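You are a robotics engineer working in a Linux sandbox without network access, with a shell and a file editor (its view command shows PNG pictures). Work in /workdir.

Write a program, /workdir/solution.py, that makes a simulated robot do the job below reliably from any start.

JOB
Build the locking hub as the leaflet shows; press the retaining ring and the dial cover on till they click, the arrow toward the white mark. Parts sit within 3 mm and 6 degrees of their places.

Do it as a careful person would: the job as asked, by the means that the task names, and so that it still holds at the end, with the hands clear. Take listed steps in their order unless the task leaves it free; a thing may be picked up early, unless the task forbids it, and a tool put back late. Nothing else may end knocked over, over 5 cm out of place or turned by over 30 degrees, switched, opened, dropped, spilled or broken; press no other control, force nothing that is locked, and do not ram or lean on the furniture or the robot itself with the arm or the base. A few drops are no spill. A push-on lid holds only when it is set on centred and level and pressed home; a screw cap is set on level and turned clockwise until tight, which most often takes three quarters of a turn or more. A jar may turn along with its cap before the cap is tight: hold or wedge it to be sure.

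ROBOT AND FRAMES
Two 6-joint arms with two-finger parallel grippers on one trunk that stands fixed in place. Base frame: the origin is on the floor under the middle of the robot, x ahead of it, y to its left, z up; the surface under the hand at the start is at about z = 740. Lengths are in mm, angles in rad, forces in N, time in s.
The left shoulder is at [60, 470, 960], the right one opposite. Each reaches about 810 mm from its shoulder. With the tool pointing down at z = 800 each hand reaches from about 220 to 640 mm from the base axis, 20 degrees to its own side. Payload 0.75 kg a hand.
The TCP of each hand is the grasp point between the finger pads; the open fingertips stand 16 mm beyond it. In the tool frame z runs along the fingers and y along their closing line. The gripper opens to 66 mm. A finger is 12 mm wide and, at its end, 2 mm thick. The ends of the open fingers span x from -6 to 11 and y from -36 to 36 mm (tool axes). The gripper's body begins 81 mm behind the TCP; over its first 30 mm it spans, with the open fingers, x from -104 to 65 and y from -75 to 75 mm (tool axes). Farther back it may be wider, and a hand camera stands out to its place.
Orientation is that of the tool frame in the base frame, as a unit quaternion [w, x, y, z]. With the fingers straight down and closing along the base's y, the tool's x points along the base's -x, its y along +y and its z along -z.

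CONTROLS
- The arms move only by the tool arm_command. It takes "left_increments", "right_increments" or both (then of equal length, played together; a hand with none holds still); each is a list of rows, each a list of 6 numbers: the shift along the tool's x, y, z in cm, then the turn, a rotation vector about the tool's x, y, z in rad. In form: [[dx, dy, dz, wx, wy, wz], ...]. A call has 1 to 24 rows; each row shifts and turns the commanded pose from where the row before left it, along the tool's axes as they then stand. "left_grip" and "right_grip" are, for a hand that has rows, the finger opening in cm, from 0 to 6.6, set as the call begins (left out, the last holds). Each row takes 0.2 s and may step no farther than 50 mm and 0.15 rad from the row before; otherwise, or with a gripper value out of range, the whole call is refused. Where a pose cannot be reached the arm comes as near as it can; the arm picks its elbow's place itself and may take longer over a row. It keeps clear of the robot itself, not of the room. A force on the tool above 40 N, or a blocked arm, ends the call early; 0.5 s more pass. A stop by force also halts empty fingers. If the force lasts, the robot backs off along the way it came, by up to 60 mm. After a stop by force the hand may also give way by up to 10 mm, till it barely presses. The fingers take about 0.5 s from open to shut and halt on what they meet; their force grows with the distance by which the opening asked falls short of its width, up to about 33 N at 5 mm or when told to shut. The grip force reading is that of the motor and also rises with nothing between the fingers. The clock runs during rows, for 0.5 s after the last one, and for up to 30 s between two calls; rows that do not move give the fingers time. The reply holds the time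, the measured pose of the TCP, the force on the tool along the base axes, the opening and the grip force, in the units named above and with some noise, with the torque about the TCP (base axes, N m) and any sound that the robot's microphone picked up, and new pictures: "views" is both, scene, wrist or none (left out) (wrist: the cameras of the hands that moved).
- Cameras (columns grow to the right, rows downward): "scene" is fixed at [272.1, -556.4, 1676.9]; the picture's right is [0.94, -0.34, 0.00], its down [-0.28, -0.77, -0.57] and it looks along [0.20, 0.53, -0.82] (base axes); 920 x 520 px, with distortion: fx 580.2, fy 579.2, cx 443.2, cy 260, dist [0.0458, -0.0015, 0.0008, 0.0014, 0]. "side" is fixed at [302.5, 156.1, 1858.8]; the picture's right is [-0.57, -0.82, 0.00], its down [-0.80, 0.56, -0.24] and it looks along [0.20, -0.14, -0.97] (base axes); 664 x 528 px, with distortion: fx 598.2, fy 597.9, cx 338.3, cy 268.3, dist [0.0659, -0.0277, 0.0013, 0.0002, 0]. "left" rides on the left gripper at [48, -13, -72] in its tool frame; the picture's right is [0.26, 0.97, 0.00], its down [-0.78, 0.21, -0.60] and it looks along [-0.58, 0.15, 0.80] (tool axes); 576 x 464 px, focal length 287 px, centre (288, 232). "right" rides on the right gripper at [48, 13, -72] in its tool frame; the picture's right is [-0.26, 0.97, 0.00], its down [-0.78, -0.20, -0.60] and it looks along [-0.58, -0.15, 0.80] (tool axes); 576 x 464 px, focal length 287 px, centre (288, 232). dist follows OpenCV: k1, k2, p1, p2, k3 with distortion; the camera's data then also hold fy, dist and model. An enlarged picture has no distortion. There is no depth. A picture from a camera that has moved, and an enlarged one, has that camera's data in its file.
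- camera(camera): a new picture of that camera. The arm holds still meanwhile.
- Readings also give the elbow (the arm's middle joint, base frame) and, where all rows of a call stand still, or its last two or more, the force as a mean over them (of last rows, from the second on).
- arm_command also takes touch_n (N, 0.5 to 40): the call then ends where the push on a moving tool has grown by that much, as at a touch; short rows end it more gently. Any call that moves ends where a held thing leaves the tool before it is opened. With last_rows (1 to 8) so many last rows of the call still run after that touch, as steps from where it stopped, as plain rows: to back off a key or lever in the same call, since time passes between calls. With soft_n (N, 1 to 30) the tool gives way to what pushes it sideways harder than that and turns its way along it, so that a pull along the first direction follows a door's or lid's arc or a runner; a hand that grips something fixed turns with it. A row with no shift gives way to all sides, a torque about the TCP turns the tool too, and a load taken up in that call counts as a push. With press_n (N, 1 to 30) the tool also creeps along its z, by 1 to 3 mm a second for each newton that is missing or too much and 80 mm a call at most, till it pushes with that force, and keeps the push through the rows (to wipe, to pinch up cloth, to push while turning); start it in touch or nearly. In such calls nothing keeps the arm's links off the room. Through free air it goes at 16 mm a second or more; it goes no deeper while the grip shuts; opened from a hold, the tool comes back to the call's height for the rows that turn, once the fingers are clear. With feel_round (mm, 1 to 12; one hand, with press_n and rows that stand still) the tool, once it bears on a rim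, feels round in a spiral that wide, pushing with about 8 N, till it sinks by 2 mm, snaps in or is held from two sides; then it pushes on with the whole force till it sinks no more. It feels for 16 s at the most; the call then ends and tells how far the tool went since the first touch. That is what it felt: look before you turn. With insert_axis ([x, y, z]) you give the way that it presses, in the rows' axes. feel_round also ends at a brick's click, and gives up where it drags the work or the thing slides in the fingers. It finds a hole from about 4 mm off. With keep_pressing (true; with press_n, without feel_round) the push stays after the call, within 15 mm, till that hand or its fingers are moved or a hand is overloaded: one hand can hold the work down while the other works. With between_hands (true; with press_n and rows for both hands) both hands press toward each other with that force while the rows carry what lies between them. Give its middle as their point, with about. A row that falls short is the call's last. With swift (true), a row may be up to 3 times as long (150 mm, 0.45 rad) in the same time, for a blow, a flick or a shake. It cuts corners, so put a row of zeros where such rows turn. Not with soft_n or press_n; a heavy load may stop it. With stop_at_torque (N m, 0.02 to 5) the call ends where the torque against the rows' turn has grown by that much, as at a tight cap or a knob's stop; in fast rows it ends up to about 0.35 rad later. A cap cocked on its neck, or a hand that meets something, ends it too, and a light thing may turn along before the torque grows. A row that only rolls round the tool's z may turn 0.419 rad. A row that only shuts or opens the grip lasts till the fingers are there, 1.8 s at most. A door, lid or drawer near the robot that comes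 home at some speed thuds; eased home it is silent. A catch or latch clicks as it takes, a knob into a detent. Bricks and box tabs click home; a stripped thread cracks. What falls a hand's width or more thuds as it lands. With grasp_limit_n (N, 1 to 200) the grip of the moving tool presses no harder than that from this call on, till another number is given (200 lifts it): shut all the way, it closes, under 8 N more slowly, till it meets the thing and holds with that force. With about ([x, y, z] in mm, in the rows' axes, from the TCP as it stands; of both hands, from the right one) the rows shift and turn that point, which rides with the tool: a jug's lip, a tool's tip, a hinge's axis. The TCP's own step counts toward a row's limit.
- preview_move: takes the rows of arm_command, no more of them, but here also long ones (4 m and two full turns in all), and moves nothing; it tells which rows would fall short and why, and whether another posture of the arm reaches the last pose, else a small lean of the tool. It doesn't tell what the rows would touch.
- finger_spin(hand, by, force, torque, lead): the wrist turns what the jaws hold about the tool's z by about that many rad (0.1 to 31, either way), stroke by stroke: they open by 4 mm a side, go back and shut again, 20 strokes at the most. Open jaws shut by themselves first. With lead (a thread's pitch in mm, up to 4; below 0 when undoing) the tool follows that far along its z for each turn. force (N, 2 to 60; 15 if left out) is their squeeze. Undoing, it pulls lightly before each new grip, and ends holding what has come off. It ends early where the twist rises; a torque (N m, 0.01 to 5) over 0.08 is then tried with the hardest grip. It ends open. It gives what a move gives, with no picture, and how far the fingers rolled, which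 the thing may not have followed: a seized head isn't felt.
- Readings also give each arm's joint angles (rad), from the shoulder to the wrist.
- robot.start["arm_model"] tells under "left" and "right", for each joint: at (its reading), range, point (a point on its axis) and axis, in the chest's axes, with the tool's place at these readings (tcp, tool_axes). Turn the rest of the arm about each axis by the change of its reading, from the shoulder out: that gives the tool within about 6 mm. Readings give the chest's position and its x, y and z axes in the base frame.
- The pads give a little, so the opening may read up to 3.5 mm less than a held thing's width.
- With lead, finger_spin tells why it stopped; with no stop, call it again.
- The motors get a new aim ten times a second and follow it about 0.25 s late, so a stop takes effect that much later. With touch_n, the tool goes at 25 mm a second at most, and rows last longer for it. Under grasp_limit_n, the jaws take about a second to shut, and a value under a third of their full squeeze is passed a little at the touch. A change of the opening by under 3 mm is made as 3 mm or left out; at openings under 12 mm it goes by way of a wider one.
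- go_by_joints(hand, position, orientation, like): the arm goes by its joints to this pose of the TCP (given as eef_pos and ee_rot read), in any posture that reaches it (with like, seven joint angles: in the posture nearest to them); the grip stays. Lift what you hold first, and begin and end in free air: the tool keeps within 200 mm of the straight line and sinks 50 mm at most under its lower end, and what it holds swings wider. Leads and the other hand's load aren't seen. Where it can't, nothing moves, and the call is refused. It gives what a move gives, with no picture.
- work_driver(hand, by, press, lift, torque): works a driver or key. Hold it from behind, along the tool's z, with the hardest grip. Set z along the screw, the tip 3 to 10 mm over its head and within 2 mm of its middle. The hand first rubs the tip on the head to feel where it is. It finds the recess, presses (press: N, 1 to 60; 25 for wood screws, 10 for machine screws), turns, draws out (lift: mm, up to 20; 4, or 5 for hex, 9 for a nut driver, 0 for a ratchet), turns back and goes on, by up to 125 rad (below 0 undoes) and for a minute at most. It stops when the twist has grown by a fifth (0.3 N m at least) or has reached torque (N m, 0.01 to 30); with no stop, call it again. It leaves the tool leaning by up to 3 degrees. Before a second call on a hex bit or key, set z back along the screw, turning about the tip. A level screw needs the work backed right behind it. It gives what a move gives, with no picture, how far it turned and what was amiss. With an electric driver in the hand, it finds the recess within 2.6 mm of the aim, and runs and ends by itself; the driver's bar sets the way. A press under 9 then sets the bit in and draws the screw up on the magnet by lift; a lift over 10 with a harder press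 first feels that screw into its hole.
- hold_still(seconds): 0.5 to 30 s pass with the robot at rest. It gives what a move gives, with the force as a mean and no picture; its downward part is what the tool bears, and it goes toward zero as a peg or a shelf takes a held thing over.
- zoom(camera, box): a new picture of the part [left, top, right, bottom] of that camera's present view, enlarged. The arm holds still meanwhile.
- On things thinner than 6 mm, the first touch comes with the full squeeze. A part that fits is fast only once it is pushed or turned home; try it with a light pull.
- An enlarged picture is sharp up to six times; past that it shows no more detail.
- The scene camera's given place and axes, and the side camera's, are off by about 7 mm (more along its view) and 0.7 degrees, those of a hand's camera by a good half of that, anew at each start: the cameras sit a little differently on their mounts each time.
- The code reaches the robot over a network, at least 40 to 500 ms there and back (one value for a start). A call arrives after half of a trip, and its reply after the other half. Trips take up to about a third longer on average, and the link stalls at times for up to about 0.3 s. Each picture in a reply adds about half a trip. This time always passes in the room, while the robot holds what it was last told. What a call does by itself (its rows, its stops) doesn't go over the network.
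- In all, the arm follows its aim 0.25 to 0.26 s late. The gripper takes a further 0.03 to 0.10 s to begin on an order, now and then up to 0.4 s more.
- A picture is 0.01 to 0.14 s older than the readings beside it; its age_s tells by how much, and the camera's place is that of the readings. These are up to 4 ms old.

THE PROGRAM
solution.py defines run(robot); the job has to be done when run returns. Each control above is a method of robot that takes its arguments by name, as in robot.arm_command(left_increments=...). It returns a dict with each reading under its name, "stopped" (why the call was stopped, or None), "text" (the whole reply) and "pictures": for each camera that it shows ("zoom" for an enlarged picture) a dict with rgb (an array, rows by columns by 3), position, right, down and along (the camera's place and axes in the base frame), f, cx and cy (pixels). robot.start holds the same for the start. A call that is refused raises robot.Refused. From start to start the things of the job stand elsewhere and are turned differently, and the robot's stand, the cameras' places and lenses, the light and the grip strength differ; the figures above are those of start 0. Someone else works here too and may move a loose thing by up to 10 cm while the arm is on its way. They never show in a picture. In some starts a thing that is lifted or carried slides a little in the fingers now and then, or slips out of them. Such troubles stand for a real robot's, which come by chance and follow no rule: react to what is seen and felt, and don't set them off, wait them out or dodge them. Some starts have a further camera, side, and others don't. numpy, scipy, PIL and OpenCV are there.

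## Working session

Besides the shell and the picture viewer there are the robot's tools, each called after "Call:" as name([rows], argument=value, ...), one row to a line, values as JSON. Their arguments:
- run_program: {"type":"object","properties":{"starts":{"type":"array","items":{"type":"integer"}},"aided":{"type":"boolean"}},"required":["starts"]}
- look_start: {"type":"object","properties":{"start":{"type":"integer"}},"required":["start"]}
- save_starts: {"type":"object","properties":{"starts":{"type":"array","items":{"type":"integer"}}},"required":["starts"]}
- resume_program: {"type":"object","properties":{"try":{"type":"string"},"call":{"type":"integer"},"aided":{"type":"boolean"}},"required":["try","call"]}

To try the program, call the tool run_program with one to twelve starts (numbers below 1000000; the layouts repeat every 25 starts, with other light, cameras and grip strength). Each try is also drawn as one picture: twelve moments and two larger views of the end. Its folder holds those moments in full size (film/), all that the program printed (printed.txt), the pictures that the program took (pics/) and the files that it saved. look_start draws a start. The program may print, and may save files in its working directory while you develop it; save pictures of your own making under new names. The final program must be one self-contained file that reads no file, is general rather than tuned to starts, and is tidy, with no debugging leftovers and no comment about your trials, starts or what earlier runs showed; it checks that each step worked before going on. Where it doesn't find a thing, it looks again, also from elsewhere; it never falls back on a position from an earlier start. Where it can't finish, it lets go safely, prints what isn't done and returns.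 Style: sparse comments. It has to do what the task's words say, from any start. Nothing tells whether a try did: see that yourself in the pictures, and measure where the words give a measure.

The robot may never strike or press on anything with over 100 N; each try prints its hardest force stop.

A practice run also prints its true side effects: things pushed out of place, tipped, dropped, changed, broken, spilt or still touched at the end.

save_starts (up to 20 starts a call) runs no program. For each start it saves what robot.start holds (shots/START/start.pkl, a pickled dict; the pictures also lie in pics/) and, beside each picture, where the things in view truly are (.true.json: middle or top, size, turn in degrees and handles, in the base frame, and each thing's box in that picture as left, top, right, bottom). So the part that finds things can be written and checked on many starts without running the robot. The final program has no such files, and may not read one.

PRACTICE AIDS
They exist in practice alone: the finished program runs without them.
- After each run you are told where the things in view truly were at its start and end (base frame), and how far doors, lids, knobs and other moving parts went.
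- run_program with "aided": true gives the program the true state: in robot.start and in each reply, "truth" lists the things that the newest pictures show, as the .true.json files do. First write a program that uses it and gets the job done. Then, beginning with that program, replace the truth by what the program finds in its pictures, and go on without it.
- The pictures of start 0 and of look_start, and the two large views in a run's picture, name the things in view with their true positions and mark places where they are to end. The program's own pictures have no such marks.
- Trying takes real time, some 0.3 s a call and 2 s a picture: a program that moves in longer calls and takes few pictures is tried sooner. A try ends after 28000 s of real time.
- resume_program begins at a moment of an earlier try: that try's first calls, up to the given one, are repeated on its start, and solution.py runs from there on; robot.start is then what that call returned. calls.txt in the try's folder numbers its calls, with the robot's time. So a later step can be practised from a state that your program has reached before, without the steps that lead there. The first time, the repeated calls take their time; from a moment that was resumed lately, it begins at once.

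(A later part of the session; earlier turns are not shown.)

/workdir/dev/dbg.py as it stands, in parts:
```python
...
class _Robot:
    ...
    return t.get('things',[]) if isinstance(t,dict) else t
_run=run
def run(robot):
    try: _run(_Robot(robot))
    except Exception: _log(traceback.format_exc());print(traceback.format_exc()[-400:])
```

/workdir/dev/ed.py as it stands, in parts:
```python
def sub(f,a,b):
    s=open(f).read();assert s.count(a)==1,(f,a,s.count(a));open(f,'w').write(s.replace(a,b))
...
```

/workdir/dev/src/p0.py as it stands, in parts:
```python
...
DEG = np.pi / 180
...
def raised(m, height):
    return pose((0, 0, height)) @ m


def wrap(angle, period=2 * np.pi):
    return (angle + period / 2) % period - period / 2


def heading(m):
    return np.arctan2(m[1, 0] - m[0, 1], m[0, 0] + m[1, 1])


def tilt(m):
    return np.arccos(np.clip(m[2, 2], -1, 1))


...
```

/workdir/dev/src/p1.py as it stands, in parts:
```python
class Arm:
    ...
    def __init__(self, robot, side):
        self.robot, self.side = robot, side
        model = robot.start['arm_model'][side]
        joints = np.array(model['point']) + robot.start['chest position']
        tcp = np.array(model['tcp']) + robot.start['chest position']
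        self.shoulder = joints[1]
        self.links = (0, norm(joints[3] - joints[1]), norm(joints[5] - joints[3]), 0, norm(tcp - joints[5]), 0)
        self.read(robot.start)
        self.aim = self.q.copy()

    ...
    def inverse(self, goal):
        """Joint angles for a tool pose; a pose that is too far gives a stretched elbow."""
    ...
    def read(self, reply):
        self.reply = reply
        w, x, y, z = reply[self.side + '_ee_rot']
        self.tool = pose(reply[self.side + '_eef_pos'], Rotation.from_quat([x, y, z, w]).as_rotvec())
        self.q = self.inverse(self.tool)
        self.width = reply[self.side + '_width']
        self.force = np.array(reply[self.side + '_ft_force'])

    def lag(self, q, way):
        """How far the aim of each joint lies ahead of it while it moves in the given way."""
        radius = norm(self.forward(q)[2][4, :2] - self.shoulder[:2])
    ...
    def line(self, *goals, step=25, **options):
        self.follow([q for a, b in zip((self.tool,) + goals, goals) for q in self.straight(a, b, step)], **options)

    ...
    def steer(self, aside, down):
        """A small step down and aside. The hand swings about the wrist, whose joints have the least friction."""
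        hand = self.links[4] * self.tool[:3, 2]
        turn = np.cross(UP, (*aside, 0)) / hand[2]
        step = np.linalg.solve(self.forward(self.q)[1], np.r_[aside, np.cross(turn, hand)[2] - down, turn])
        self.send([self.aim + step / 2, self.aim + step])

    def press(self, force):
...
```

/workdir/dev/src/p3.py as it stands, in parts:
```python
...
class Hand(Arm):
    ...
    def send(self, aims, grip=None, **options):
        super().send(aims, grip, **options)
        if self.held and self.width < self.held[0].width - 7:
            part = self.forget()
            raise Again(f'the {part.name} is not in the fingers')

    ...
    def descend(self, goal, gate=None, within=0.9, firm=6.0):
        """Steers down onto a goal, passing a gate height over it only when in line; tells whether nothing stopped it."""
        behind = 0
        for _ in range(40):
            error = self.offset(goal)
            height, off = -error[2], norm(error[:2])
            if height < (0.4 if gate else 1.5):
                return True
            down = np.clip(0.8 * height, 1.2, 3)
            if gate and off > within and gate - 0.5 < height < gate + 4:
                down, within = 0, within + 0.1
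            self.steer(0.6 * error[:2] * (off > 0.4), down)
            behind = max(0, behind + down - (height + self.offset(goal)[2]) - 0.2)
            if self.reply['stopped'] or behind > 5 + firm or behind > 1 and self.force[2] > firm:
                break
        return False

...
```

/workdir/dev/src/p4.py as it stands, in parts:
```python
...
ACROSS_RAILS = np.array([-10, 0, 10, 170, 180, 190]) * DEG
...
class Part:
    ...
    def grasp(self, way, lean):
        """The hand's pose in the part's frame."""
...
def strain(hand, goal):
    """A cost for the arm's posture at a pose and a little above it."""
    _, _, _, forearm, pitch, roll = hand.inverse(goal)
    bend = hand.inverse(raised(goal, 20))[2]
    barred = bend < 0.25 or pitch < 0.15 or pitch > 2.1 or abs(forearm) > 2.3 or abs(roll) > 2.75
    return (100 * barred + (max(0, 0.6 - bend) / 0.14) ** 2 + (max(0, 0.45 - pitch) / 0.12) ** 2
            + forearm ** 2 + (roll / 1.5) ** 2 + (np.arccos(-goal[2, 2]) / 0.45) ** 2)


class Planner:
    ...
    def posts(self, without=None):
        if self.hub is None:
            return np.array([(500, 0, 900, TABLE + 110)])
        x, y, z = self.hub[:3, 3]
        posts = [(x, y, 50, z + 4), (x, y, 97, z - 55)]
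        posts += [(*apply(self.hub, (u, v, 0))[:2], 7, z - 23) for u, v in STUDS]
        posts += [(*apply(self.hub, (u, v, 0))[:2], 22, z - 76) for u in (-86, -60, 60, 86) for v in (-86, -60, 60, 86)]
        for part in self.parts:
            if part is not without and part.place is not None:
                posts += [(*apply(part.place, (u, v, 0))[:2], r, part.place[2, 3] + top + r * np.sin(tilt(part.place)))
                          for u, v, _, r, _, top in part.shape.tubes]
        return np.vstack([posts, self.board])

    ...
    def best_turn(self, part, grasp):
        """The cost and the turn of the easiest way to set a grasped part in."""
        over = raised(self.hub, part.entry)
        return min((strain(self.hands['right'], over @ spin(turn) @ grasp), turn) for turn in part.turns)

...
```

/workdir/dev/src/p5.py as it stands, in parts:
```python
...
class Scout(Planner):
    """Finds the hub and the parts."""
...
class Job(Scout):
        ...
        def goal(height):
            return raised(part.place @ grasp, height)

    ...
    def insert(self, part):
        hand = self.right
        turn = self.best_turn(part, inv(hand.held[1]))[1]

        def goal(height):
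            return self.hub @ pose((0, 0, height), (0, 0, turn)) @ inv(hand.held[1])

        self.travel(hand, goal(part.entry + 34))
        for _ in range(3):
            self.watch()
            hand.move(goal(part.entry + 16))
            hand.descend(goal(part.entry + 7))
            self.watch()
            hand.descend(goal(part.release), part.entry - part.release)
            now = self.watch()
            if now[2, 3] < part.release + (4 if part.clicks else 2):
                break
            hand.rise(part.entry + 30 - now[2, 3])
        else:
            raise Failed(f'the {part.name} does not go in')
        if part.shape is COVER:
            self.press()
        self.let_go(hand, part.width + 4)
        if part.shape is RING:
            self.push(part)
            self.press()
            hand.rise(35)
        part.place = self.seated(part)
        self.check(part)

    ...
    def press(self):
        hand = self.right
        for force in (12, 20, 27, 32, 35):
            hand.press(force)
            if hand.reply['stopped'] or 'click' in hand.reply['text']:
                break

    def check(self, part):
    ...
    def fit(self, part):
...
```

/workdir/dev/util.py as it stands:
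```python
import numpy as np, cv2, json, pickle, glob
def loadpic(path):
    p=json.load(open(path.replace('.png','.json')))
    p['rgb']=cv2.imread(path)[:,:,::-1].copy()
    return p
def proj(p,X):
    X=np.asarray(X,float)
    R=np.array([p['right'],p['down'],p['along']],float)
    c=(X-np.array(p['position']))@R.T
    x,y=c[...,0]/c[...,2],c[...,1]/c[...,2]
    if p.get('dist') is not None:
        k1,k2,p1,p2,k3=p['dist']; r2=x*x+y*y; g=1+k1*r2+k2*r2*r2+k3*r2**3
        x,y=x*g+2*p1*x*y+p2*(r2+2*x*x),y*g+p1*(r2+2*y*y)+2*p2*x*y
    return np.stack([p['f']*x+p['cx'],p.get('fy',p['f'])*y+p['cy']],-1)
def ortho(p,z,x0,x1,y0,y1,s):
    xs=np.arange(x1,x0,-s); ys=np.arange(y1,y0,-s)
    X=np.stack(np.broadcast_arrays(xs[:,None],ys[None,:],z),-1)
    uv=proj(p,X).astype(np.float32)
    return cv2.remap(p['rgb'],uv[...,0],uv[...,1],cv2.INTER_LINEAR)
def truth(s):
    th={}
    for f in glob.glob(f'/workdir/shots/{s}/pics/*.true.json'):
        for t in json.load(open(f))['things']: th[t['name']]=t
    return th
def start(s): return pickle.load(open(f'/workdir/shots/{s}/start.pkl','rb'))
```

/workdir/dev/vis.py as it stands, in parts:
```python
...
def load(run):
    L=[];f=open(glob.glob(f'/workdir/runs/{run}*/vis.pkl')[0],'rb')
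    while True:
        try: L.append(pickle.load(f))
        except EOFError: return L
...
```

Call:
resume_program(try="023_start0", call=313, aided=true)

```text
start 0: the program ran to its end; ended at 464 s after 32 calls; force stops 0; side effects: none; picture: runs/027_start0/film.png
truly, at the start (base frame, mm): thrust washer middle [539.0, 275.0, 762.0], turned -65.0 degrees; drive gear middle [576.0, 364.0, 759.0], turned -170.0 degrees; return spring middle [374.0, -4.0, 747.0], turned -129.0 degrees; dial spring middle [412.0, -87.0, 746.0], turned -127.0 degrees; clutch ring middle [498.0, -266.0, 746.0], turned 100.0 degrees; cam cup middle [380.0, -301.0, 753.0], turned -125.0 degrees; retaining ring middle [577.0, 193.0, 762.0], turned -65.0 degrees; dial cover middle [651.0, -325.0, 766.0], turned -162.0 degrees
truly, at the end (base frame, mm): thrust washer middle [560.0, -50.0, 797.0], turned -151.0 degrees; drive gear middle [560.0, -50.0, 812.0], turned 150.0 degrees; return spring middle [375.0, -2.0, 747.0], turned -128.0 degrees; dial spring middle [412.0, -87.0, 746.0], turned -127.0 degrees; clutch ring middle [498.0, -266.0, 746.0], turned 100.0 degrees; cam cup middle [380.0, -301.0, 753.0], turned -125.0 degrees; retaining ring middle [560.0, -50.0, 828.0], turned -148.0 degrees; dial cover middle [651.0, -325.0, 766.0], turned -162.0 degrees; parts board middle [608.0, 257.0, 750.0], turned -65.0 degrees
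[372.3   2.2 765. ] 65.5
grip 61.0
[374.4   5.8 797.5] 61.0 [([376.0, 0.0, 779.0], -128.0, 0)] None
[375.2   6.8 797.3] 61.0 [([377.0, 1.0, 779.0], -128.0, 1)]
grip 0.0
[374.9   6.2 829.2] 0.0 [([375.0, -2.0, 747.0], -128.0, 0)] None
[376.7   8.2 830.5] 0.0 [([375.0, -2.0, 747.0], -128.0, 0)]
grip 0.0
[374.7   7.4 861.5] 0.0 [([375.0, -2.0, 747.0], -128.0, 0)] None
[376.7  10.1 863.6] 0.0 [([375.0, -2.0, 747.0], -128.0, 0)]
grip 0.0
[377.8  10.3 894. ] 0.0 [([375.0, -2.0, 747.0], -128.0, 0)] None
[378.4  12.  895.9] 0.0 [([375.0, -2.0, 747.0], -128.0, 0)]
grip 0.0
[377.5   9.7 924.5] 0.0 [([375.0, -2.0, 747.0], -128.0, 0)] None
[379.1  11.7 929.2] 0.0 [([375.0, -2.0, 747.0], -128.0, 0)]
```

```bash
cd /workdir/dev && cat ed.py && python3 - <<'EOF'
from ed import *
sub('src/p3.py',"""            if self.reply['stopped'] or behind > 5 + firm or behind > 1 and self.force[2] > firm:""","""            if self.reply['stopped'] or behind > 1 and self.force[2] > firm:""")
sub('src/p3.py',"for _ in range(40):","for _ in range(50):")
sub('src/p1.py',"""        self.send([self.aim + step / 2, self.aim + step])
""","""        aim = self.aim + step
        aim[1] = max(aim[1], self.q[1] + 0.004)
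        self.send([(self.aim + aim) / 2, aim])
""")
sub('src/p1.py',"""        self.force = np.array(reply[self.side + '_ft_force'])
""","""        self.force = np.array(reply[self.side + '_ft_force'])
        self.clicked |= any(line.startswith('heard') and ('snap' in line or 'click' in line) for line in reply['text'].split('\\n'))
""")
sub('src/p1.py',"""        self.read(robot.start)
""","""        self.clicked = False
        self.read(robot.start)
""")
sub('src/p4.py',"(np.arccos(-goal[2, 2]) / 0.45) ** 2","((np.pi - tilt(goal)) / 0.45) ** 2")
sub('src/p5.py',"""        for force in (12, 20, 27, 32, 35):
            hand.press(force)
            if hand.reply['stopped'] or 'click' in hand.reply['text']:
                break
""","""        for force in (10, 15, 20, 25, 29, 33, 35):
            if hand.clicked or hand.reply['stopped']:
                break
            hand.press(force)
""")
sub('src/p5.py',"""        turn = self.best_turn(part, inv(hand.held[1]))[1]
""","""        turn = self.best_turn(part, inv(hand.held[1]))[1]
        hand.clicked = False
""")
sub('src/p5.py',"""        for part in self.parts:
            self.fit(part)
""","""        for part in self.parts[len(self.done):]:
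            self.fit(part)
""")
sub('dbg.py',"""_run=run
def run(robot):
    try: _run(_Robot(robot))
""","""def _save(job):
    r=job.right.reply if job.right.reply['time_s']>=job.hands['left'].reply['time_s'] else job.hands['left'].reply
    J={k:v for k,v in job.__dict__.items() if k not in('robot','right','hands','parts','done')}
    d=dict(J=J,done=len(job.done),calls=_S['calls'],parts=[(p.place,p.ways is ACROSS_RAILS) for p in job.parts],start=job.robot.start,
           hands={s:{k:v for k,v in h.__dict__.items() if k in('aim','sag','mount')} for s,h in job.hands.items()})
    pickle.dump(d,open('state_%d.pkl'%_S['calls'],'wb'))
_fit=Job.fit
def _fit2(s,p):
    if p is s.parts[len(s.done)]: _save(s)
    return _fit(s,p)
Job.fit=_fit2
_init=Scout.__init__
def _init2(s,robot):
    d=_S.get('state')
    if d is None: return _init(s,robot)
    now=robot.start;robot.start=d['start'];_init(s,robot);s.__dict__.update(d['J']);s.done=s.parts[:d['done']];_S['calls']=d['calls']
    for p,(m,r) in zip(s.parts,d['parts']):
        p.place=m
        if r: p.ways=ACROSS_RAILS
    for k,h in s.hands.items(): h.read(now);h.__dict__.update(d['hands'][k])
    sv=s.survey
    def once(): s.survey=sv
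    s.survey=once
Scout.__init__=_init2
_run=run
def run(robot):
    if robot.start['time_s']>0: _S['state']=pickle.load(open(open('/workdir/dev/resume.txt').read().strip(),'rb'))
    try: _run(_Robot(robot))
""")
EOF
cat > res.sh <<'EOF'
#!/bin/bash
# res.sh RUNPREFIX CALL
ls /workdir/runs/$1*/state_$2.pkl > /workdir/dev/resume.txt && cat /workdir/dev/resume.txt && cd /workdir/dev && ./mk.sh dbg.py
EOF
chmod +x res.sh; ./mk.sh dbg.py; python3 -c "
import pickle;d=pickle.load(open('/workdir/shots/0/start.pkl','rb'));print(d.keys());print(d['text'][:300])"
```

```text
def sub(f,a,b):
    s=open(f).read();assert s.count(a)==1,(f,a,s.count(a));open(f,'w').write(s.replace(a,b))
def cut(f,a,b,new=''):
    s=open(f).read();assert s.count(a)==1,(f,a,s.count(a));i=s.index(a);j=s.index(b,i+1) if b else len(s);open(f,'w').write(s[:i]+new+s[j:])
dict_keys(['stopped', 'text', 'time_s', 'left_eef_pos', 'left_ee_rot', 'left_ft_force', 'left_moment', 'left_width', 'left_gripper_force', 'left_joint angles', 'left_elbow', 'right_eef_pos', 'right_ee_rot', 'right_ft_force', 'right_moment', 'right_width', 'right_gripper_force', 'right_joint angles', 'right_elbow', 'chest position', 'chest axes', 'pictures', 'arm_model'])
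time_s: 0.0
left_eef_pos: [268.7, 111.0, 1085.5]
left_ee_rot: [-0.003, 0.0, 1.0, 0.004]
left_ft_force: [1.8, -1.0, 0.3]
left_moment: [0.01, 0.0, 0.0]
left_width: 66.0
left_gripper_force: 0.1
left_joint angles: [1.044, 0.209, 0.0, 1.213, 0.002, 1.73, 1.044]
left_elbow: [121.1, 366.0, 1241.1]
right_ee
```

Call:
run_program(starts=[0], aided=true)

```text
start 0: the program ran to its end; ended at 586 s after 444 calls; force stops 0; side effects: none; picture: runs/028_start0/film.png
truly, at the start (base frame, mm): thrust washer middle [539.0, 275.0, 762.0], turned -65.0 degrees; drive gear middle [576.0, 364.0, 759.0], turned -170.0 degrees; return spring middle [374.0, -4.0, 747.0], turned -129.0 degrees; dial spring middle [412.0, -87.0, 746.0], turned -127.0 degrees; clutch ring middle [498.0, -266.0, 746.0], turned 100.0 degrees; cam cup middle [380.0, -301.0, 753.0], turned -125.0 degrees; retaining ring middle [577.0, 193.0, 762.0], turned -65.0 degrees; dial cover middle [651.0, -325.0, 766.0], turned -162.0 degrees
truly, at the end (base frame, mm): thrust washer middle [560.0, -51.0, 797.0], turned -165.0 degrees; drive gear middle [560.0, -50.0, 812.0], turned 150.0 degrees; return spring middle [561.0, -51.0, 802.0], turned -142.0 degrees; dial spring middle [559.0, -51.0, 843.0], turned -111.0 degrees; clutch ring middle [560.0, -50.0, 815.0], turned 89.0 degrees; cam cup middle [559.0, -51.0, 834.0], turned -50.0 degrees; retaining ring middle [560.0, -50.0, 828.0], turned -151.0 degrees; dial cover middle [651.0, -325.0, 766.0], turned -162.0 degrees; leaflet middle [864.0, -50.0, 873.0], turned -90.0 degrees; parts board middle [608.0, 257.0, 750.0], turned -65.0 degrees
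thrust washer seat 0.7235787 [ -0.97   0.2  -30.19] 0.13896374471041828
drive gear seat 0.8681129 [ 1.12  0.86 -1.27] 0.05527868503109884
retaining ring seat 0.8756159 [-0.2  -0.15  2.21] 0.6965574002397973
return spring seat 0.7730086 [ -2.47   0.49 -20.64] 0.7278694576024057
clutch ring seat 0.8282067 [ 0.55  0.29 -6.55] 0.21907410825462328
cam cup seat 0.7777792 [-0.1  -0.13  8.89] 0.14061783711881248
dial spring seat 0.8551894 [ 0.61  0.87 20.16] 0.24405337196542673
, in fit
    self.fetch(part)
    ~~~~~~~~~~^^^^^^
  File "solution.py", line 983, in fetch
    hand = self.plan(part)[0]
           ~~~~~~~~~^^^^^^
  File "solution.py", line 1131, in g
    c=_S['calls'];r=f(self,*a,**k)
                    ~^^^^^^^^^^^^^
  File "solution.py", line 784, in plan
    raise Failed(f'the {part.name} is out of reach')
<run_path>.Failed: the dial cover is out of reach
```

```bash
cd /workdir && ls runs | tail -3 && ls runs/028_start0/state* && cat > dev/brief.sh <<'EOF'
#!/bin/bash
# brief.sh RUNPREFIX [fromline]: main lines of a log
for d in /workdir/runs/$1*; do echo "== $d"; grep -E '^[0-9]+ |plan|!!|watch|press|descend False|survey|Error|Failed|Again' $d/log.txt | sed -E 's/descend False.* ([^ ]+ [^ ]+ [^ ]+)$/descend False .. \1/' | cut -c1-${W:-150}; done
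EOF
chmod +x dev/brief.sh; dev/brief.sh 028
```

```text
026_start0
027_start0
028_start0
runs/028_start0/state_13.pkl
runs/028_start0/state_190.pkl
runs/028_start0/state_284.pkl
runs/028_start0/state_321.pkl
runs/028_start0/state_363.pkl
runs/028_start0/state_407.pkl
runs/028_start0/state_444.pkl
runs/028_start0/state_90.pkl
== /workdir/runs/028_start0
0 survey
  13 survey (13) hub [559. -47. 827.] board 133 thrust [-1.  4.] drive [-4.  8.] retaining [-0.  4.] return [-1.  1.] clutch [-0.  1.] cam [-0. -0.] d
13 fit thrust washer
  13 plan (0) left lean 0 q [-0.45 -0.63  1.24  0.2   0.86  0.74] spot [360. 120.]
  18 plan (0) left lean 0 q [-0.38 -0.56  1.08 -0.    1.05 -0.65] spot [300. 100.]
18 pick left thrust washer 
38 put_down left 
  42 descend False .. -1.2,3.4,28 -0.7,-0.3,26 -0.4,-0.8,25(F9)
  44 plan (0) right lean 24 q [ 1.19 -0.45  0.97 -0.1   0.64  0.21] spot None
  49 plan (0) right lean 24 q [ 1.16 -0.42  0.93  0.1   0.65 -0.22] spot None
49 pick right thrust washer 
  65 descend False .. 0.9,-0.6,1 0.8,-0.6,1(F5) 0.9,-0.6,1(F8)
69 insert thrust washer
  71 watch (1) [ 5.  -0.5 38.3] tilt [-0.9 -0. ] yaw 104.5
  75 watch (1) [-1.4  0.5 15. ] tilt [0.3 0.4] yaw 104.9
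  85 watch (1) [-0.2  0.2 -2.6] tilt [-0.   0.8] yaw 104.9
87 check thrust washer
90 fit drive gear
  90 plan (0) left lean 0 q [-0.12 -0.63  1.22 -0.24  0.86  0.12] spot [340. 120.]
  95 plan (0) left lean 10 q [-0.14 -0.56  1.06 -0.19  1.04  0.54] spot [340. 120.]
95 pick left drive gear 
112 put_down left 
  117 descend False .. 0.0,1.0,26 -0.6,1.5,25 0.8,-1.0,24(F8)
  119 plan (0) right lean 24 q [ 1.07 -0.29  0.59  0.25  0.91 -0.61] spot None
  124 plan (0) right lean 24 q [ 1.08 -0.28  0.57  0.22  0.9  -0.54] spot None
124 pick right drive gear 
144 insert drive gear
  146 watch (1) [ 0.8 -2.9 64. ] tilt [-0.7  0.6] yaw 149.5
  152 watch (1) [-0.4  0.2 36.5] tilt [0.1 0.6] yaw 150.2
  159 descend False .. 0.8,0.7,24(F5) 1.3,0.9,24 1.2,0.6,24(F6)
  160 watch (1) [-1.2 -1.  29. ] tilt [-2.3 -0.4] yaw 150.4
  162 watch (1) [ 0.  -0.4 58. ] tilt [-2.7 -0.7] yaw 150.9
  171 watch (1) [-0.7 -0.2 35.8] tilt [-0.3  0.4] yaw 149.4
  184 descend False .. -0.2,-0.4,1(F5) -0.2,-0.4,1(F5) -0.4,-0.4,-1(F8)
  185 watch (1) [0.5 0.4 4. ] tilt [-2.1 -1. ] yaw 149.5
187 check drive gear
190 fit retaining ring
  190 plan (0) left lean 10 q [-0.49 -0.35  0.67  0.03  1.19 -0.76] spot [340. 120.]
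  195 plan (0) left lean 8 q [-0.52 -0.38  0.71  0.12  1.15 -0.91] spot [300.  80.]
195 pick left retaining ring 
212 put_down left 
  219 descend False .. 0.0,-0.9,25 0.2,-1.1,25(F5) 0.7,-2.0,25(F15)
  221 plan (0) right lean 24 q [ 1.17 -0.52  1.1  -0.09  0.57  0.19] spot None
  226 plan (0) right lean 24 q [ 1.18 -0.5   1.09 -0.1   0.57  0.21] spot None
226 pick right retaining ring 
  241 descend False .. -0.4,-1.1,1 -0.2,0.2,1(F5) 0.2,0.8,1(F7)
245 insert retaining ring
  247 watch (1) [ 1.3 -2.2 38.2] tilt [0.4 3.4] yaw 120.3
  252 watch (1) [ 1.2  0.2 11.8] tilt [-0.2 -0.4] yaw 119.8
  261 descend False .. -0.5,-0.2,1 0.2,0.4,1(F5) 0.3,0.4,1(F7)
  262 watch (1) [-0.3 -0.5  4.6] tilt [-2.9 -3.6] yaw 119.8
264 push retaining ring
  277 descend False .. -0.2,0.3,7(F5) 0.1,0.5,7(F6) 1.6,1.8,6(F8)
  278 press (1) 10 F [ 2.52  2.32 11.06] at [562.2 -43.9 849.9] None
  279 press (1) 15 F [-6.97 -6.04 15.39] at [562.5 -43.9 849.6] None
  280 !! heard: snap
  280 press (1) 20 F [ 5.97  4.95 22.11] at [562.1 -44.1 848.4] None
281 check retaining ring
284 fit return spring
  284 plan (0) right lean 24 q [ 0.97 -0.63  1.34  0.07  0.42 -0.14] spot None
  287 plan (0) right lean 24 q [ 0.97 -0.61  1.29  0.07  0.47 -0.13] spot None
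287 pick right return spring 
303 insert return spring
  305 watch (1) [ 2.5 -0.9 47.2] tilt [-0.5  0.6] yaw 164.5
  309 watch (1) [-0.2  1.7 19.2] tilt [-0.5 -0.2] yaw 164.6
  316 watch (1) [0.1 0.7 3.5] tilt [-1.   0.3] yaw 164.6
318 check return spring
321 fit clutch ring
  321 plan (0) right lean 24 q [ 0.31 -0.79  1.63  0.45  0.37 -0.79] spot None
  324 plan (0) right lean 24 q [ 0.32 -0.77  1.63  0.46  0.35 -0.8 ] spot None
324 pick right clutch ring 
342 insert clutch ring
  345 watch (1) [-3.1  0.6 43.7] tilt [1.7 0. ] yaw 148.5
  349 watch (1) [-0.  -0.1 19.4] tilt [ 0.  -0.3] yaw 150.0
  357 descend False .. 0.4,0.5,2 0.5,0.5,2 0.6,0.6,1(F8)
  358 watch (1) [-0.8 -0.5 10.3] tilt [0.2 0.4] yaw 149.9
360 check clutch ring
363 fit cam cup
  363 plan (0) right lean 24 q [ 0.3  -1.03  2.06  0.84  0.45 -1.75] spot None
  366 plan (0) right lean 24 q [ 0.7  -0.98  2.   -0.82  0.55  1.94] spot None
366 pick right cam cup 
386 insert cam cup
  389 watch (1) [ 0.9 -2.2 50.5] tilt [-1.4  0.7] yaw -104.9
  396 watch (1) [-0.3 -0.6 23.9] tilt [0.3 0.6] yaw -105.5
  402 watch (1) [-0.2 -0.1  9.2] tilt [0.3 0.8] yaw -105.6
404 check cam cup
407 fit dial spring
  407 plan (0) right lean 24 q [ 0.92 -0.71  1.51 -0.6   0.44  1.17] spot None
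  410 plan (0) right lean 24 q [ 0.89 -0.7   1.49 -0.37  0.41  0.67] spot None
410 pick right dial spring 
427 insert dial spring
  430 watch (1) [ 1.1  0.4 60.8] tilt [-0.7  0.8] yaw -164.9
  434 watch (1) [ 0.9 -0.6 36.7] tilt [-1.  -0.5] yaw -164.9
  439 watch (1) [ 0.4  0.8 21.2] tilt [-0.7 -0.5] yaw -165.0
441 check dial spring
444 fit dial cover
    hand = self.plan(part)[0]
  File "solution.py", line 784, in plan
    raise Failed(f'the {part.name} is out of reach')
<run_path>.Failed: the dial cover is out of reach
```

View /workdir/runs/028_start0/film.png

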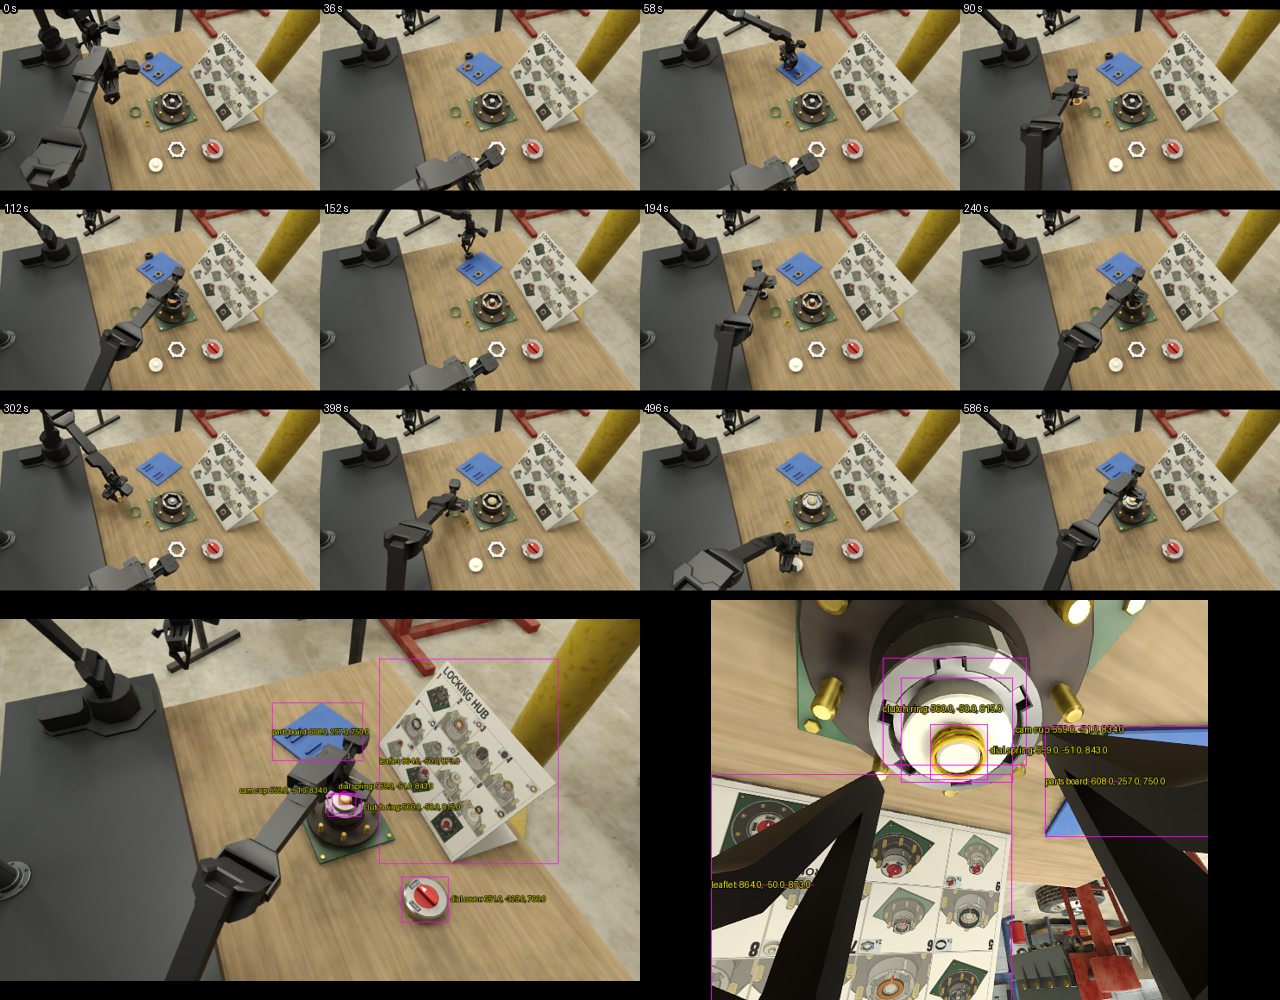

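```bash
cd /workdir/dev && cat lib.py | head -30 && cat > st.py <<'EOF'
from lib import *
import pickle
class FR:
    def __init__(s,st): s.start=st
def job(run,call):
    d=pickle.load(open(glob.glob(f'/workdir/runs/{run}*/state_{call}.pkl')[0],'rb'))
    s=Job(FR(d['start']));s.__dict__.update(d['J']);s.done=s.parts[:d['done']]
    for p,(m,r) in zip(s.parts,d['parts']):
        p.place=m
        if r: p.ways=ACROSS_RAILS
    for k,h in s.hands.items(): h.__dict__.update(d['hands'][k])
    return s
EOF
cat > t1.py <<'EOF'
from st import *
np.set_printoptions(precision=2,suppress=True,linewidth=170)
j=job('028',444);p=j.parts[7];h=j.right
print(p.place[:3,3],heading(p.place)/DEG)
for y in (-30,-50,-100,-150,-200,-260):
  hub=j.hub.copy();hub[1,3]=y;hub[0,3]=565
  for lean in np.array([14,19,24,29,34,39,44,49])*DEG:
    g=raised(hub,p.entry)@p.grasp(np.pi,lean)
    print(y,round(lean/DEG),h.inverse(g),round(strain(h,g),1),h.inverse(raised(g,20))[2].round(2))
EOF
python3 t1.py | head -32
```

```text
import glob,os,sys,time
sys.path.insert(0,'/workdir/dev')
from util import loadpic,truth,start,json,pickle
for _f in sorted(glob.glob('/workdir/dev/src/p*.py')): exec(compile(open(_f).read(),_f,'exec'))
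np.set_printoptions(precision=2,suppress=True,linewidth=170)
def draw(v,items,k=1.0,text=''):
    im=cv2.resize(np.clip(v.image,0,255).astype(np.uint8)[:,:,::-1],None,fx=k,fy=k,interpolation=cv2.INTER_CUBIC).copy()
    for n,(sh,pl,oth) in enumerate(items):
        for u in v.project(apply(pl,sh.edges[v.shown(sh,pl,oth),:3])): cv2.circle(im,tuple((((u+.5)*k-.5)*16).astype(int)),16,[(255,0,255),(255,255,0),(0,0,255)][n%3],-1,cv2.LINE_AA,4)
    cv2.putText(im,text,(4,16),0,.5,(0,0,0),3);cv2.putText(im,text,(4,16),0,.5,(255,255,255),1)
    return im
def sheet(ims,cols,h=330,out='/workdir/pics/m.png'):
    ims=[cv2.resize(i,(int(i.shape[1]*h/i.shape[0]),h),interpolation=cv2.INTER_AREA) for i in ims]
    rows=[np.hstack(ims[i:i+cols]) for i in range(0,len(ims),cols)];W=max(r.shape[1] for r in rows)
    cv2.imwrite(out,np.vstack([np.pad(r,((0,0),(0,W-r.shape[1]),(0,0))) for r in rows]))
[ 652.35 -321.97  779.88] -70.97682200882994
-30 14 [ 0.77 -0.18  0.   -0.17  1.58  0.75] 118.9 0.0
-30 19 [ 0.79 -0.18  0.   -0.23  1.51  0.77] 119.2 0.0
-30 24 [ 0.8  -0.17  0.   -0.3   1.45  0.79] 119.6 0.0
-30 29 [ 0.82 -0.16  0.   -0.37  1.39  0.83] 120.1 0.0
-30 34 [ 0.84 -0.33  0.37 -0.47  1.16  0.95] 6.9 0.3
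-30 39 [ 0.86 -0.4   0.53 -0.59  1.04  1.06] 3.7 0.49
-30 44 [ 0.88 -0.44  0.65 -0.72  0.95  1.19] 4.1 0.62
-30 49 [ 0.9  -0.46  0.74 -0.86  0.89  1.32] 5.1 0.72
-50 14 [ 0.74 -0.19  0.   -0.16  1.58  0.72] 118.9 0.0
-50 19 [ 0.76 -0.18  0.   -0.23  1.51  0.75] 119.2 0.0
-50 24 [ 0.78 -0.2   0.05 -0.29  1.42  0.78] 119.6 0.0
-50 29 [ 0.8  -0.37  0.41 -0.38  1.19  0.88] 5.0 0.35
-50 34 [ 0.82 -0.44  0.57 -0.49  1.06  0.98] 2.6 0.53
-50 39 [ 0.84 -0.48  0.69 -0.61  0.96  1.09] 3.2 0.66
-50 44 [ 0.86 -0.51  0.79 -0.75  0.88  1.22] 4.1 0.77
-50 49 [ 0.87 -0.53  0.87 -0.9   0.83  1.37] 5.3 0.85
-100 14 [ 0.68 -0.33  0.28 -0.15  1.44  0.68] 111.3 0.14
-100 19 [ 0.7  -0.45  0.51 -0.22  1.25  0.74] 1.9 0.46
-100 24 [ 0.72 -0.52  0.67 -0.3   1.11  0.81] 1.2 0.63
-100 29 [ 0.74 -0.57  0.79 -0.4   1.    0.89] 1.8 0.76
-100 34 [ 0.76 -0.61  0.9  -0.51  0.89  1.  ] 2.4 0.87
-100 39 [ 0.78 -0.64  0.98 -0.65  0.81  1.13] 3.3 0.96
-100 44 [ 0.79 -0.65  1.06 -0.81  0.75  1.29] 4.3 1.04
-100 49 [ 0.81 -0.66  1.12 -0.99  0.71  1.47] 5.6 1.11
-150 14 [ 0.61 -0.55  0.69 -0.15  1.23  0.64] 0.5 0.64
-150 19 [ 0.63 -0.61  0.82 -0.22  1.1   0.7 ] 0.8 0.78
-150 24 [ 0.65 -0.66  0.93 -0.3   0.98  0.77] 1.2 0.9
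-150 29 [ 0.67 -0.7   1.03 -0.4   0.87  0.87] 1.8 1.0
-150 34 [ 0.69 -0.73  1.12 -0.53  0.77  0.99] 2.5 1.1
-150 39 [ 0.7  -0.75  1.2  -0.69  0.69  1.14] 3.3 1.18
-150 44 [ 0.72 -0.76  1.26 -0.88  0.64  1.33] 4.5 1.25
```

```bash
cd /workdir/dev && cat > t1.py <<'EOF'
from lib import *
t=truth(0);print(type(t), list(t.items())[0] if isinstance(t,dict) else t[0])
for s in range(20):
    t=truth(s);out=[]
    for n in ('dial cover','clutch ring','cam cup','dial spring','return spring','drive gear','thrust washer','retaining ring'):
        c=t[n].get('centre',t[n].get('middle'));d=np.array(c[:2])-(60,-470);dl=np.array(c[:2])-(60,470)
        out.append('%d,%d(%d)'%(c[0],c[1],min(norm(d),norm(dl))))
        if n=='dial cover': out.append('rel %d |'%(wrap((t[n]['yaw']+90)*DEG-np.arctan2(d[1],d[0]))/DEG))
    print(s,*out)
EOF
python3 t1.py
```

```text
<class 'dict'> ('thrust washer', {'name': 'thrust washer', 'centre': [539.0, 275.0, 762.0], 'size': [54.0, 54.0, 4.0], 'yaw': -65.0, 'tilt': 0, 'foot_top_z': [760.0, 764.0], 'box': [324, 234, 353, 257]})
0 651,-325(608) rel -85 | 498,-266(483) 380,-301(361) 412,-87(520) 374,-4(561) 576,364(526) 539,275(517) 577,193(586)
1 617,-504(558) rel 118 | 640,-363(589) 333,-391(284) 414,-241(421) 602,124(643) 413,-60(541) 538,194(551) 491,117(557)
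2 537,-441(477) rel 159 | 590,-312(553) 355,-214(390) 453,-337(414) 365,-49(519) 638,89(692) 486,193(508) 453,109(533)
3 405,-434(346) rel -13 | 345,-238(367) 605,-485(545) 523,-398(468) 353,12(543) 406,-128(486) 523,71(611) 534,-19(654)
4 701,-312(660) rel 167 | 522,-273(502) 328,-188(389) 324,-343(292) 679,237(661) 378,22(549) 505,244(499) 510,155(549)
5 456,-374(407) rel -145 | 640,-336(595) 347,-129(445) 368,-238(385) 355,4(551) 662,199(660) 461,218(473) 499,136(551)
6 508,-371(458) rel -40 | 672,-354(622) 346,-330(318) 500,-499(440) 404,-171(455) 496,215(505) 426,168(474) 436,79(542)
7 550,-443(490) rel -116 | 589,-293(557) 445,-265(436) 326,29(515) 664,148(684) 406,143(476) 467,229(473) 472,139(528)
8 591,-362(541) rel 159 | 377,-158(444) 393,-466(333) 373,-271(370) 614,52(694) 732,190(728) 470,151(519) 472,61(580)
9 539,-538(483) rel -150 | 548,-384(495) 410,-404(356) 407,-199(440) 388,-114(484) 579,-28(681) 438,170(482) 460,83(556)
10 712,-480(652) rel 10 | 563,-380(510) 342,-462(282) 496,-294(470) 389,-208(420) 689,128(715) 445,140(507) 434,50(562)
11 680,-347(632) rel -112 | 490,-328(452) 533,-430(474) 710,-210(700) 522,-12(650) 341,-167(413) 485,182(513) 480,92(565)
12 546,-400(491) rel 39 | 347,-291(338) 362,-409(308) 420,-531(365) 432,93(529) 647,106(690) 539,210(545) 512,124(569)
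13 451,-512(393) rel 141 | 375,-268(374) 617,-419(559) 702,-571(649) 315,-147(411) 399,10(571) 533,43(637) 519,-46(624)
14 698,-522(640) rel -95 | 512,-378(461) 255,-245(297) 688,-288(653) 536,187(553) 680,-102(720) 445,179(482) 441,89(538)
15 678,-481(618) rel 88 | 484,-335(444) 326,-347(293) 410,31(561) 377,-121(471) 690,124(718) 553,189(567) 527,103(593)
16 640,-419(582) rel 52 | 500,-296(473) 603,-258(582) 357,-257(365) 675,206(669) 572,75(646) 482,269(467) 490,179(519)
17 577,-414(520) rel -140 | 409,-287(394) 328,-476(268) 395,-391(344) 397,-103(498) 740,210(728) 520,223(522) 467,151(517)
18 617,-433(558) rel 86 | 495,-472(435) 339,-375(294) 686,-346(638) 398,-9(571) 609,247(592) 520,216(525) 515,126(570)
19 314,-478(254) rel 111 | 318,-332(292) 565,-373(514) 444,-310(416) 544,278(520) 499,-36(617) 495,155(537) 495,65(594)
```

```bash
cd /workdir && awk '/^144 insert/,/^190 fit/' runs/028_start0/log.txt | cut -c1-260; cat dev/dims.py | head -50
```

```text
144 insert drive gear
      T drive gear [560.0, -46.0, 878.0] 150.0 1
   v45 GEAR r4 0.81 [558.8 -43.9 891.5] d [ 0.2 -0.1  0.1] tilt [ 0.5 -0.8] yaw -30.2 0.1s
   v46 STUDDED_HUB r12 0.91 [559.8 -46.5 827.5] d [ 0.1  0.6 -0.2] tilt [-0.2 -0.3] yaw -179.8 0.1s
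  146 watch (1) [ 0.8 -2.9 64. ] tilt [-0.7  0.6] yaw 149.5
      T drive gear [559.0, -52.0, 857.0] 150.0 0
  151 descend True -1.1,-2.2,6 0.6,-1.9,8 0.5,-1.3,5 1.2,0.2,4 0.4,-0.2,0
      T drive gear [561.0, -49.0, 851.0] 150.0 1
   v47 GEAR r4 0.79 [559.5 -47.1 863.8] d [-0.5 -0.1 -0.3] tilt [-0.2 -0.7] yaw -29.4 0.1s
   v48 STUDDED_HUB r12 0.90 [559.  -46.9 827.3] d [-0.5 -0.  -0.1] tilt [-0. -0.] yaw -179.7 0.1s
  152 watch (1) [-0.4  0.2 36.5] tilt [0.1 0.6] yaw 150.2
  159 descend False 0.4,-0.3,31 0.8,-0.0,30 -0.3,-1.1,24 -0.4,-1.2,24 -1.0,-0.7,24 0.8,0.7,24(F5) 1.3,0.9,24 1.2,0.6,24(F6)
      T drive gear [561.0, -48.0, 843.0] 150.0 2
   v49 GEAR r4 0.78 [560.5 -45.7 856.2] d [ 0.3  0.5 -0. ] tilt [2.3 0.5] yaw -29.3 0.1s
   v50 STUDDED_HUB r12 0.88 [559.3 -46.7 827.2] d [ 0.3  0.2 -0.1] tilt [0. 0.] yaw -179.7 0.2s
  160 watch (1) [-1.2 -1.  29. ] tilt [-2.3 -0.4] yaw 150.4
      T drive gear [560.0, -49.0, 872.0] 151.0 3
   v51 GEAR r4 0.77 [559.3 -46.6 885.3] d [-0.2 -0.5  0. ] tilt [2.7 0.8] yaw -28.9 0.1s
   v52 STUDDED_HUB r12 0.92 [559.3 -47.1 827.4] d [-0.  -0.4  0.2] tilt [0.  0.1] yaw -179.7 0.2s
  162 watch (1) [ 0.  -0.4 58. ] tilt [-2.7 -0.7] yaw 150.9
      T drive gear [564.0, -51.0, 860.0] 150.0 0
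  170 descend True 3.1,-1.7,9 1.6,0.4,10 1.4,0.3,7 0.9,-0.2,5 -1.2,-0.2,2 0.1,0.3,2 0.8,0.8,2 0.4,0.5,-0
      T drive gear [562.0, -49.0, 850.0] 149.0 1
   v53 GEAR r4 0.79 [559.9 -46.4 863.3] d [ 0.2  0.1 -0.1] tilt [ 0.3 -0.6] yaw -30.2 0.1s
   v54 STUDDED_HUB r12 0.90 [559.2 -46.5 827.5] d [-0.1  0.5  0.2] tilt [-0.  -0.2] yaw -179.5 0.2s
  171 watch (1) [-0.7 -0.2 35.8] tilt [-0.3  0.4] yaw 149.4
  184 descend False 0.7,0.2,31 -0.5,0.2,28 -0.7,-0.1,26 -0.6,-0.2,23 -0.7,-0.9,17 -0.9,-0.9,13 -0.4,-0.4,11 -0.3,-0.1,10 -0.3,-0.3,7 -0.5,-0.2,4 -0.3,-0.3,2 -0.2,-0.4,1(F5) -0.2,-0.4,1(F5) -0.4,-0.4,-1(F8)
      T drive gear [560.0, -50.0, 818.0] 150.0 2
   v55 GEAR r4 0.75 [559.  -46.7 831.5] d [0.2 0.3 0.4] tilt [2.1 1. ] yaw -30.0 0.1s
   v56 STUDDED_HUB r12 0.85 [559.5 -46.4 827.4] d [ 0.3  0.3 -0.1] tilt [-0.  0.] yaw -179.4 0.1s
  185 watch (1) [0.5 0.4 4. ] tilt [-2.1 -1. ] yaw 149.5
      T drive gear [560.0, -50.0, 812.0] 150.0 0
  186 grip (1) 55 -> 55.5
187 check drive gear
  189 grip (1) 66 -> 66.0
   v57 STUDDED_HUB r12 0.85 [559.7 -46.9 827.1] d [ 0.2 -0.5 -0.4] tilt [-0. -0.] yaw -179.8 0.2s
   v58 GEAR r5 0.87 [558.5 -47.8 825.8] d [-1.1 -0.9  1.7] tilt [ 0.  -0.1] yaw -149.7 0.1s
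190 fit retaining ring
from lib import *
from scipy.optimize import least_squares
def circle(r,z,at=(0,0)):
    a=np.linspace(0,2*np.pi,12 if at[0] else 70,endpoint=False);c,s=np.cos(a),np.sin(a)
    return np.c_[at[0]+r*c,at[1]+r*s,z+0*a,-s,c,0*a,0*a]
def fitdims(views,places,make,d,free,ranges=(1.5,1,.7,.5,.4,.4),others=None):
    d=np.array(d,float);places=list(places)
    for reach in ranges:
        obs=[];sh=make(d)
        for n,(v,m) in enumerate(zip(views,places)):
            ok=v.shown(sh,m,others[n] if others else ());sc=v.scale(m);L=max(reach*sc,1.5)
            px,nn,band=v.trace(sh.edges[ok],m);t,w=v.nearest_edges(px,nn,band,L);o=((t-px)*nn).sum(1)
            f=np.where(abs(band)>max(L/3,1.5),abs(o-band)<abs(o),.5)
            obs.append((ok,t,nn,np.sqrt(w)/sc,f))
        def res(x):
            e=d.copy();e[free]+=x[:len(free)];P=make(e).edges;r=[x*1e-2]
            for i,(v,m,(ok,t,nn,w,f)) in enumerate(zip(views,places,obs)):
                px,_,band=v.trace(P[ok],stepped(m,x[len(free)+6*i:][:6]))
                r.append(w*(((t-px)*nn).sum(1)-f*band))
            return np.concatenate(r)
        r=least_squares(res,np.zeros(len(free)+6*len(views)),loss='cauchy',f_scale=max(.1,reach/6),max_nfev=6,x_scale='jac')
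        d[free]+=r.x[:len(free)];places=[stepped(m,r.x[len(free)+6*i:][:6]) for i,m in enumerate(places)]
    return d,places,np.median(abs(r.fun))
MAKE={
 'hub':(lambda d:Shape([bevelled(circle(50,0),d[0]),bevelled(toothed(d[1],d[2],d[3],6),-d[4]),bevelled(circle(d[5],d[6]),d[7]),circle(50,d[8]),circle(d[9],d[10])]+[bevelled(circle(d[11],d[12],a),d[13]) for a in around(d[14],8,-7.5*DEG)],[(0,0,d[1],50,d[8],0),(0,0,0,d[5],-34,d[6]),(0,0,0,43,-60,-34)]+[(x,y,0,d[11],-60,d[12]) for x,y in around(d[14],8,-7.5*DEG)],60*DEG),[.8,38,43.6,13.2,.8,12.4,3.5,.8,-32.6,96.4,-55.4,6.2,-23,1.2,81]),
 'clutch':(lambda d:Shape([bevelled(toothed(d[0],42.5,d[1],6),d[2]),bevelled(toothed(d[3],d[4],d[5],12),-d[6])],CLUTCH.tubes,60*DEG),[37.2,11.7,.5,22.7,26.3,6.6,.5]),
 'gear':(lambda d:Shape([bevelled(toothed(d[0],25.5,d[1],12),d[2]),bevelled(toothed(d[3],d[4],d[5],6),-d[6])],GEAR.tubes,60*DEG),[21.9,5.3,.4,12.8,15.5,6.6,.4]),
 'washer':(lambda d:Shape([bevelled(circle(27,0),d[0]),bevelled(circle(d[1],0),-d[2]),circle(27,d[3]),circle(d[1],d[4])],[(0,0,d[1],27,-4,0)]),[.3,16.4,.6,-3.7,-3.5]),
 'ring':(lambda d:Shape([bevelled(circle(20,0),d[0]),bevelled(circle(d[1],0),-d[2]),circle(20,d[3]),circle(d[1],d[4])],[(0,0,d[1],20,-5,0)]),[.3,13.2,.8,-4.7,-4.3]),
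 'cup':(lambda d:Shape([bevelled(circle(31,0),d[0]),circle(31,d[1]),bevelled(circle(d[2],d[3]),d[4])],[(0,0,0,31,-16,0),(0,0,0,d[2],0,d[3]-d[4])]),[.8,-15.5,12,10,1.5]),
 'rspring':(lambda d:Shape([bevelled(circle(31.5,0),d[0]),bevelled(circle(d[1],0),-d[2]),circle(31.5,d[3]),circle(d[1],d[4])],[(0,0,d[1],31.5,-14,0)]),[.2,28.9,.2,-13.7,-13.7]),
 'dspring':(lambda d:Shape([bevelled(circle(15,0),d[0]),bevelled(circle(d[1],0),-d[2]),circle(15,d[3]),circle(d[1],d[4])],[(0,0,d[1],15,-12,0)]),[.2,12.7,.2,-11.7,-11.7]),
}
```

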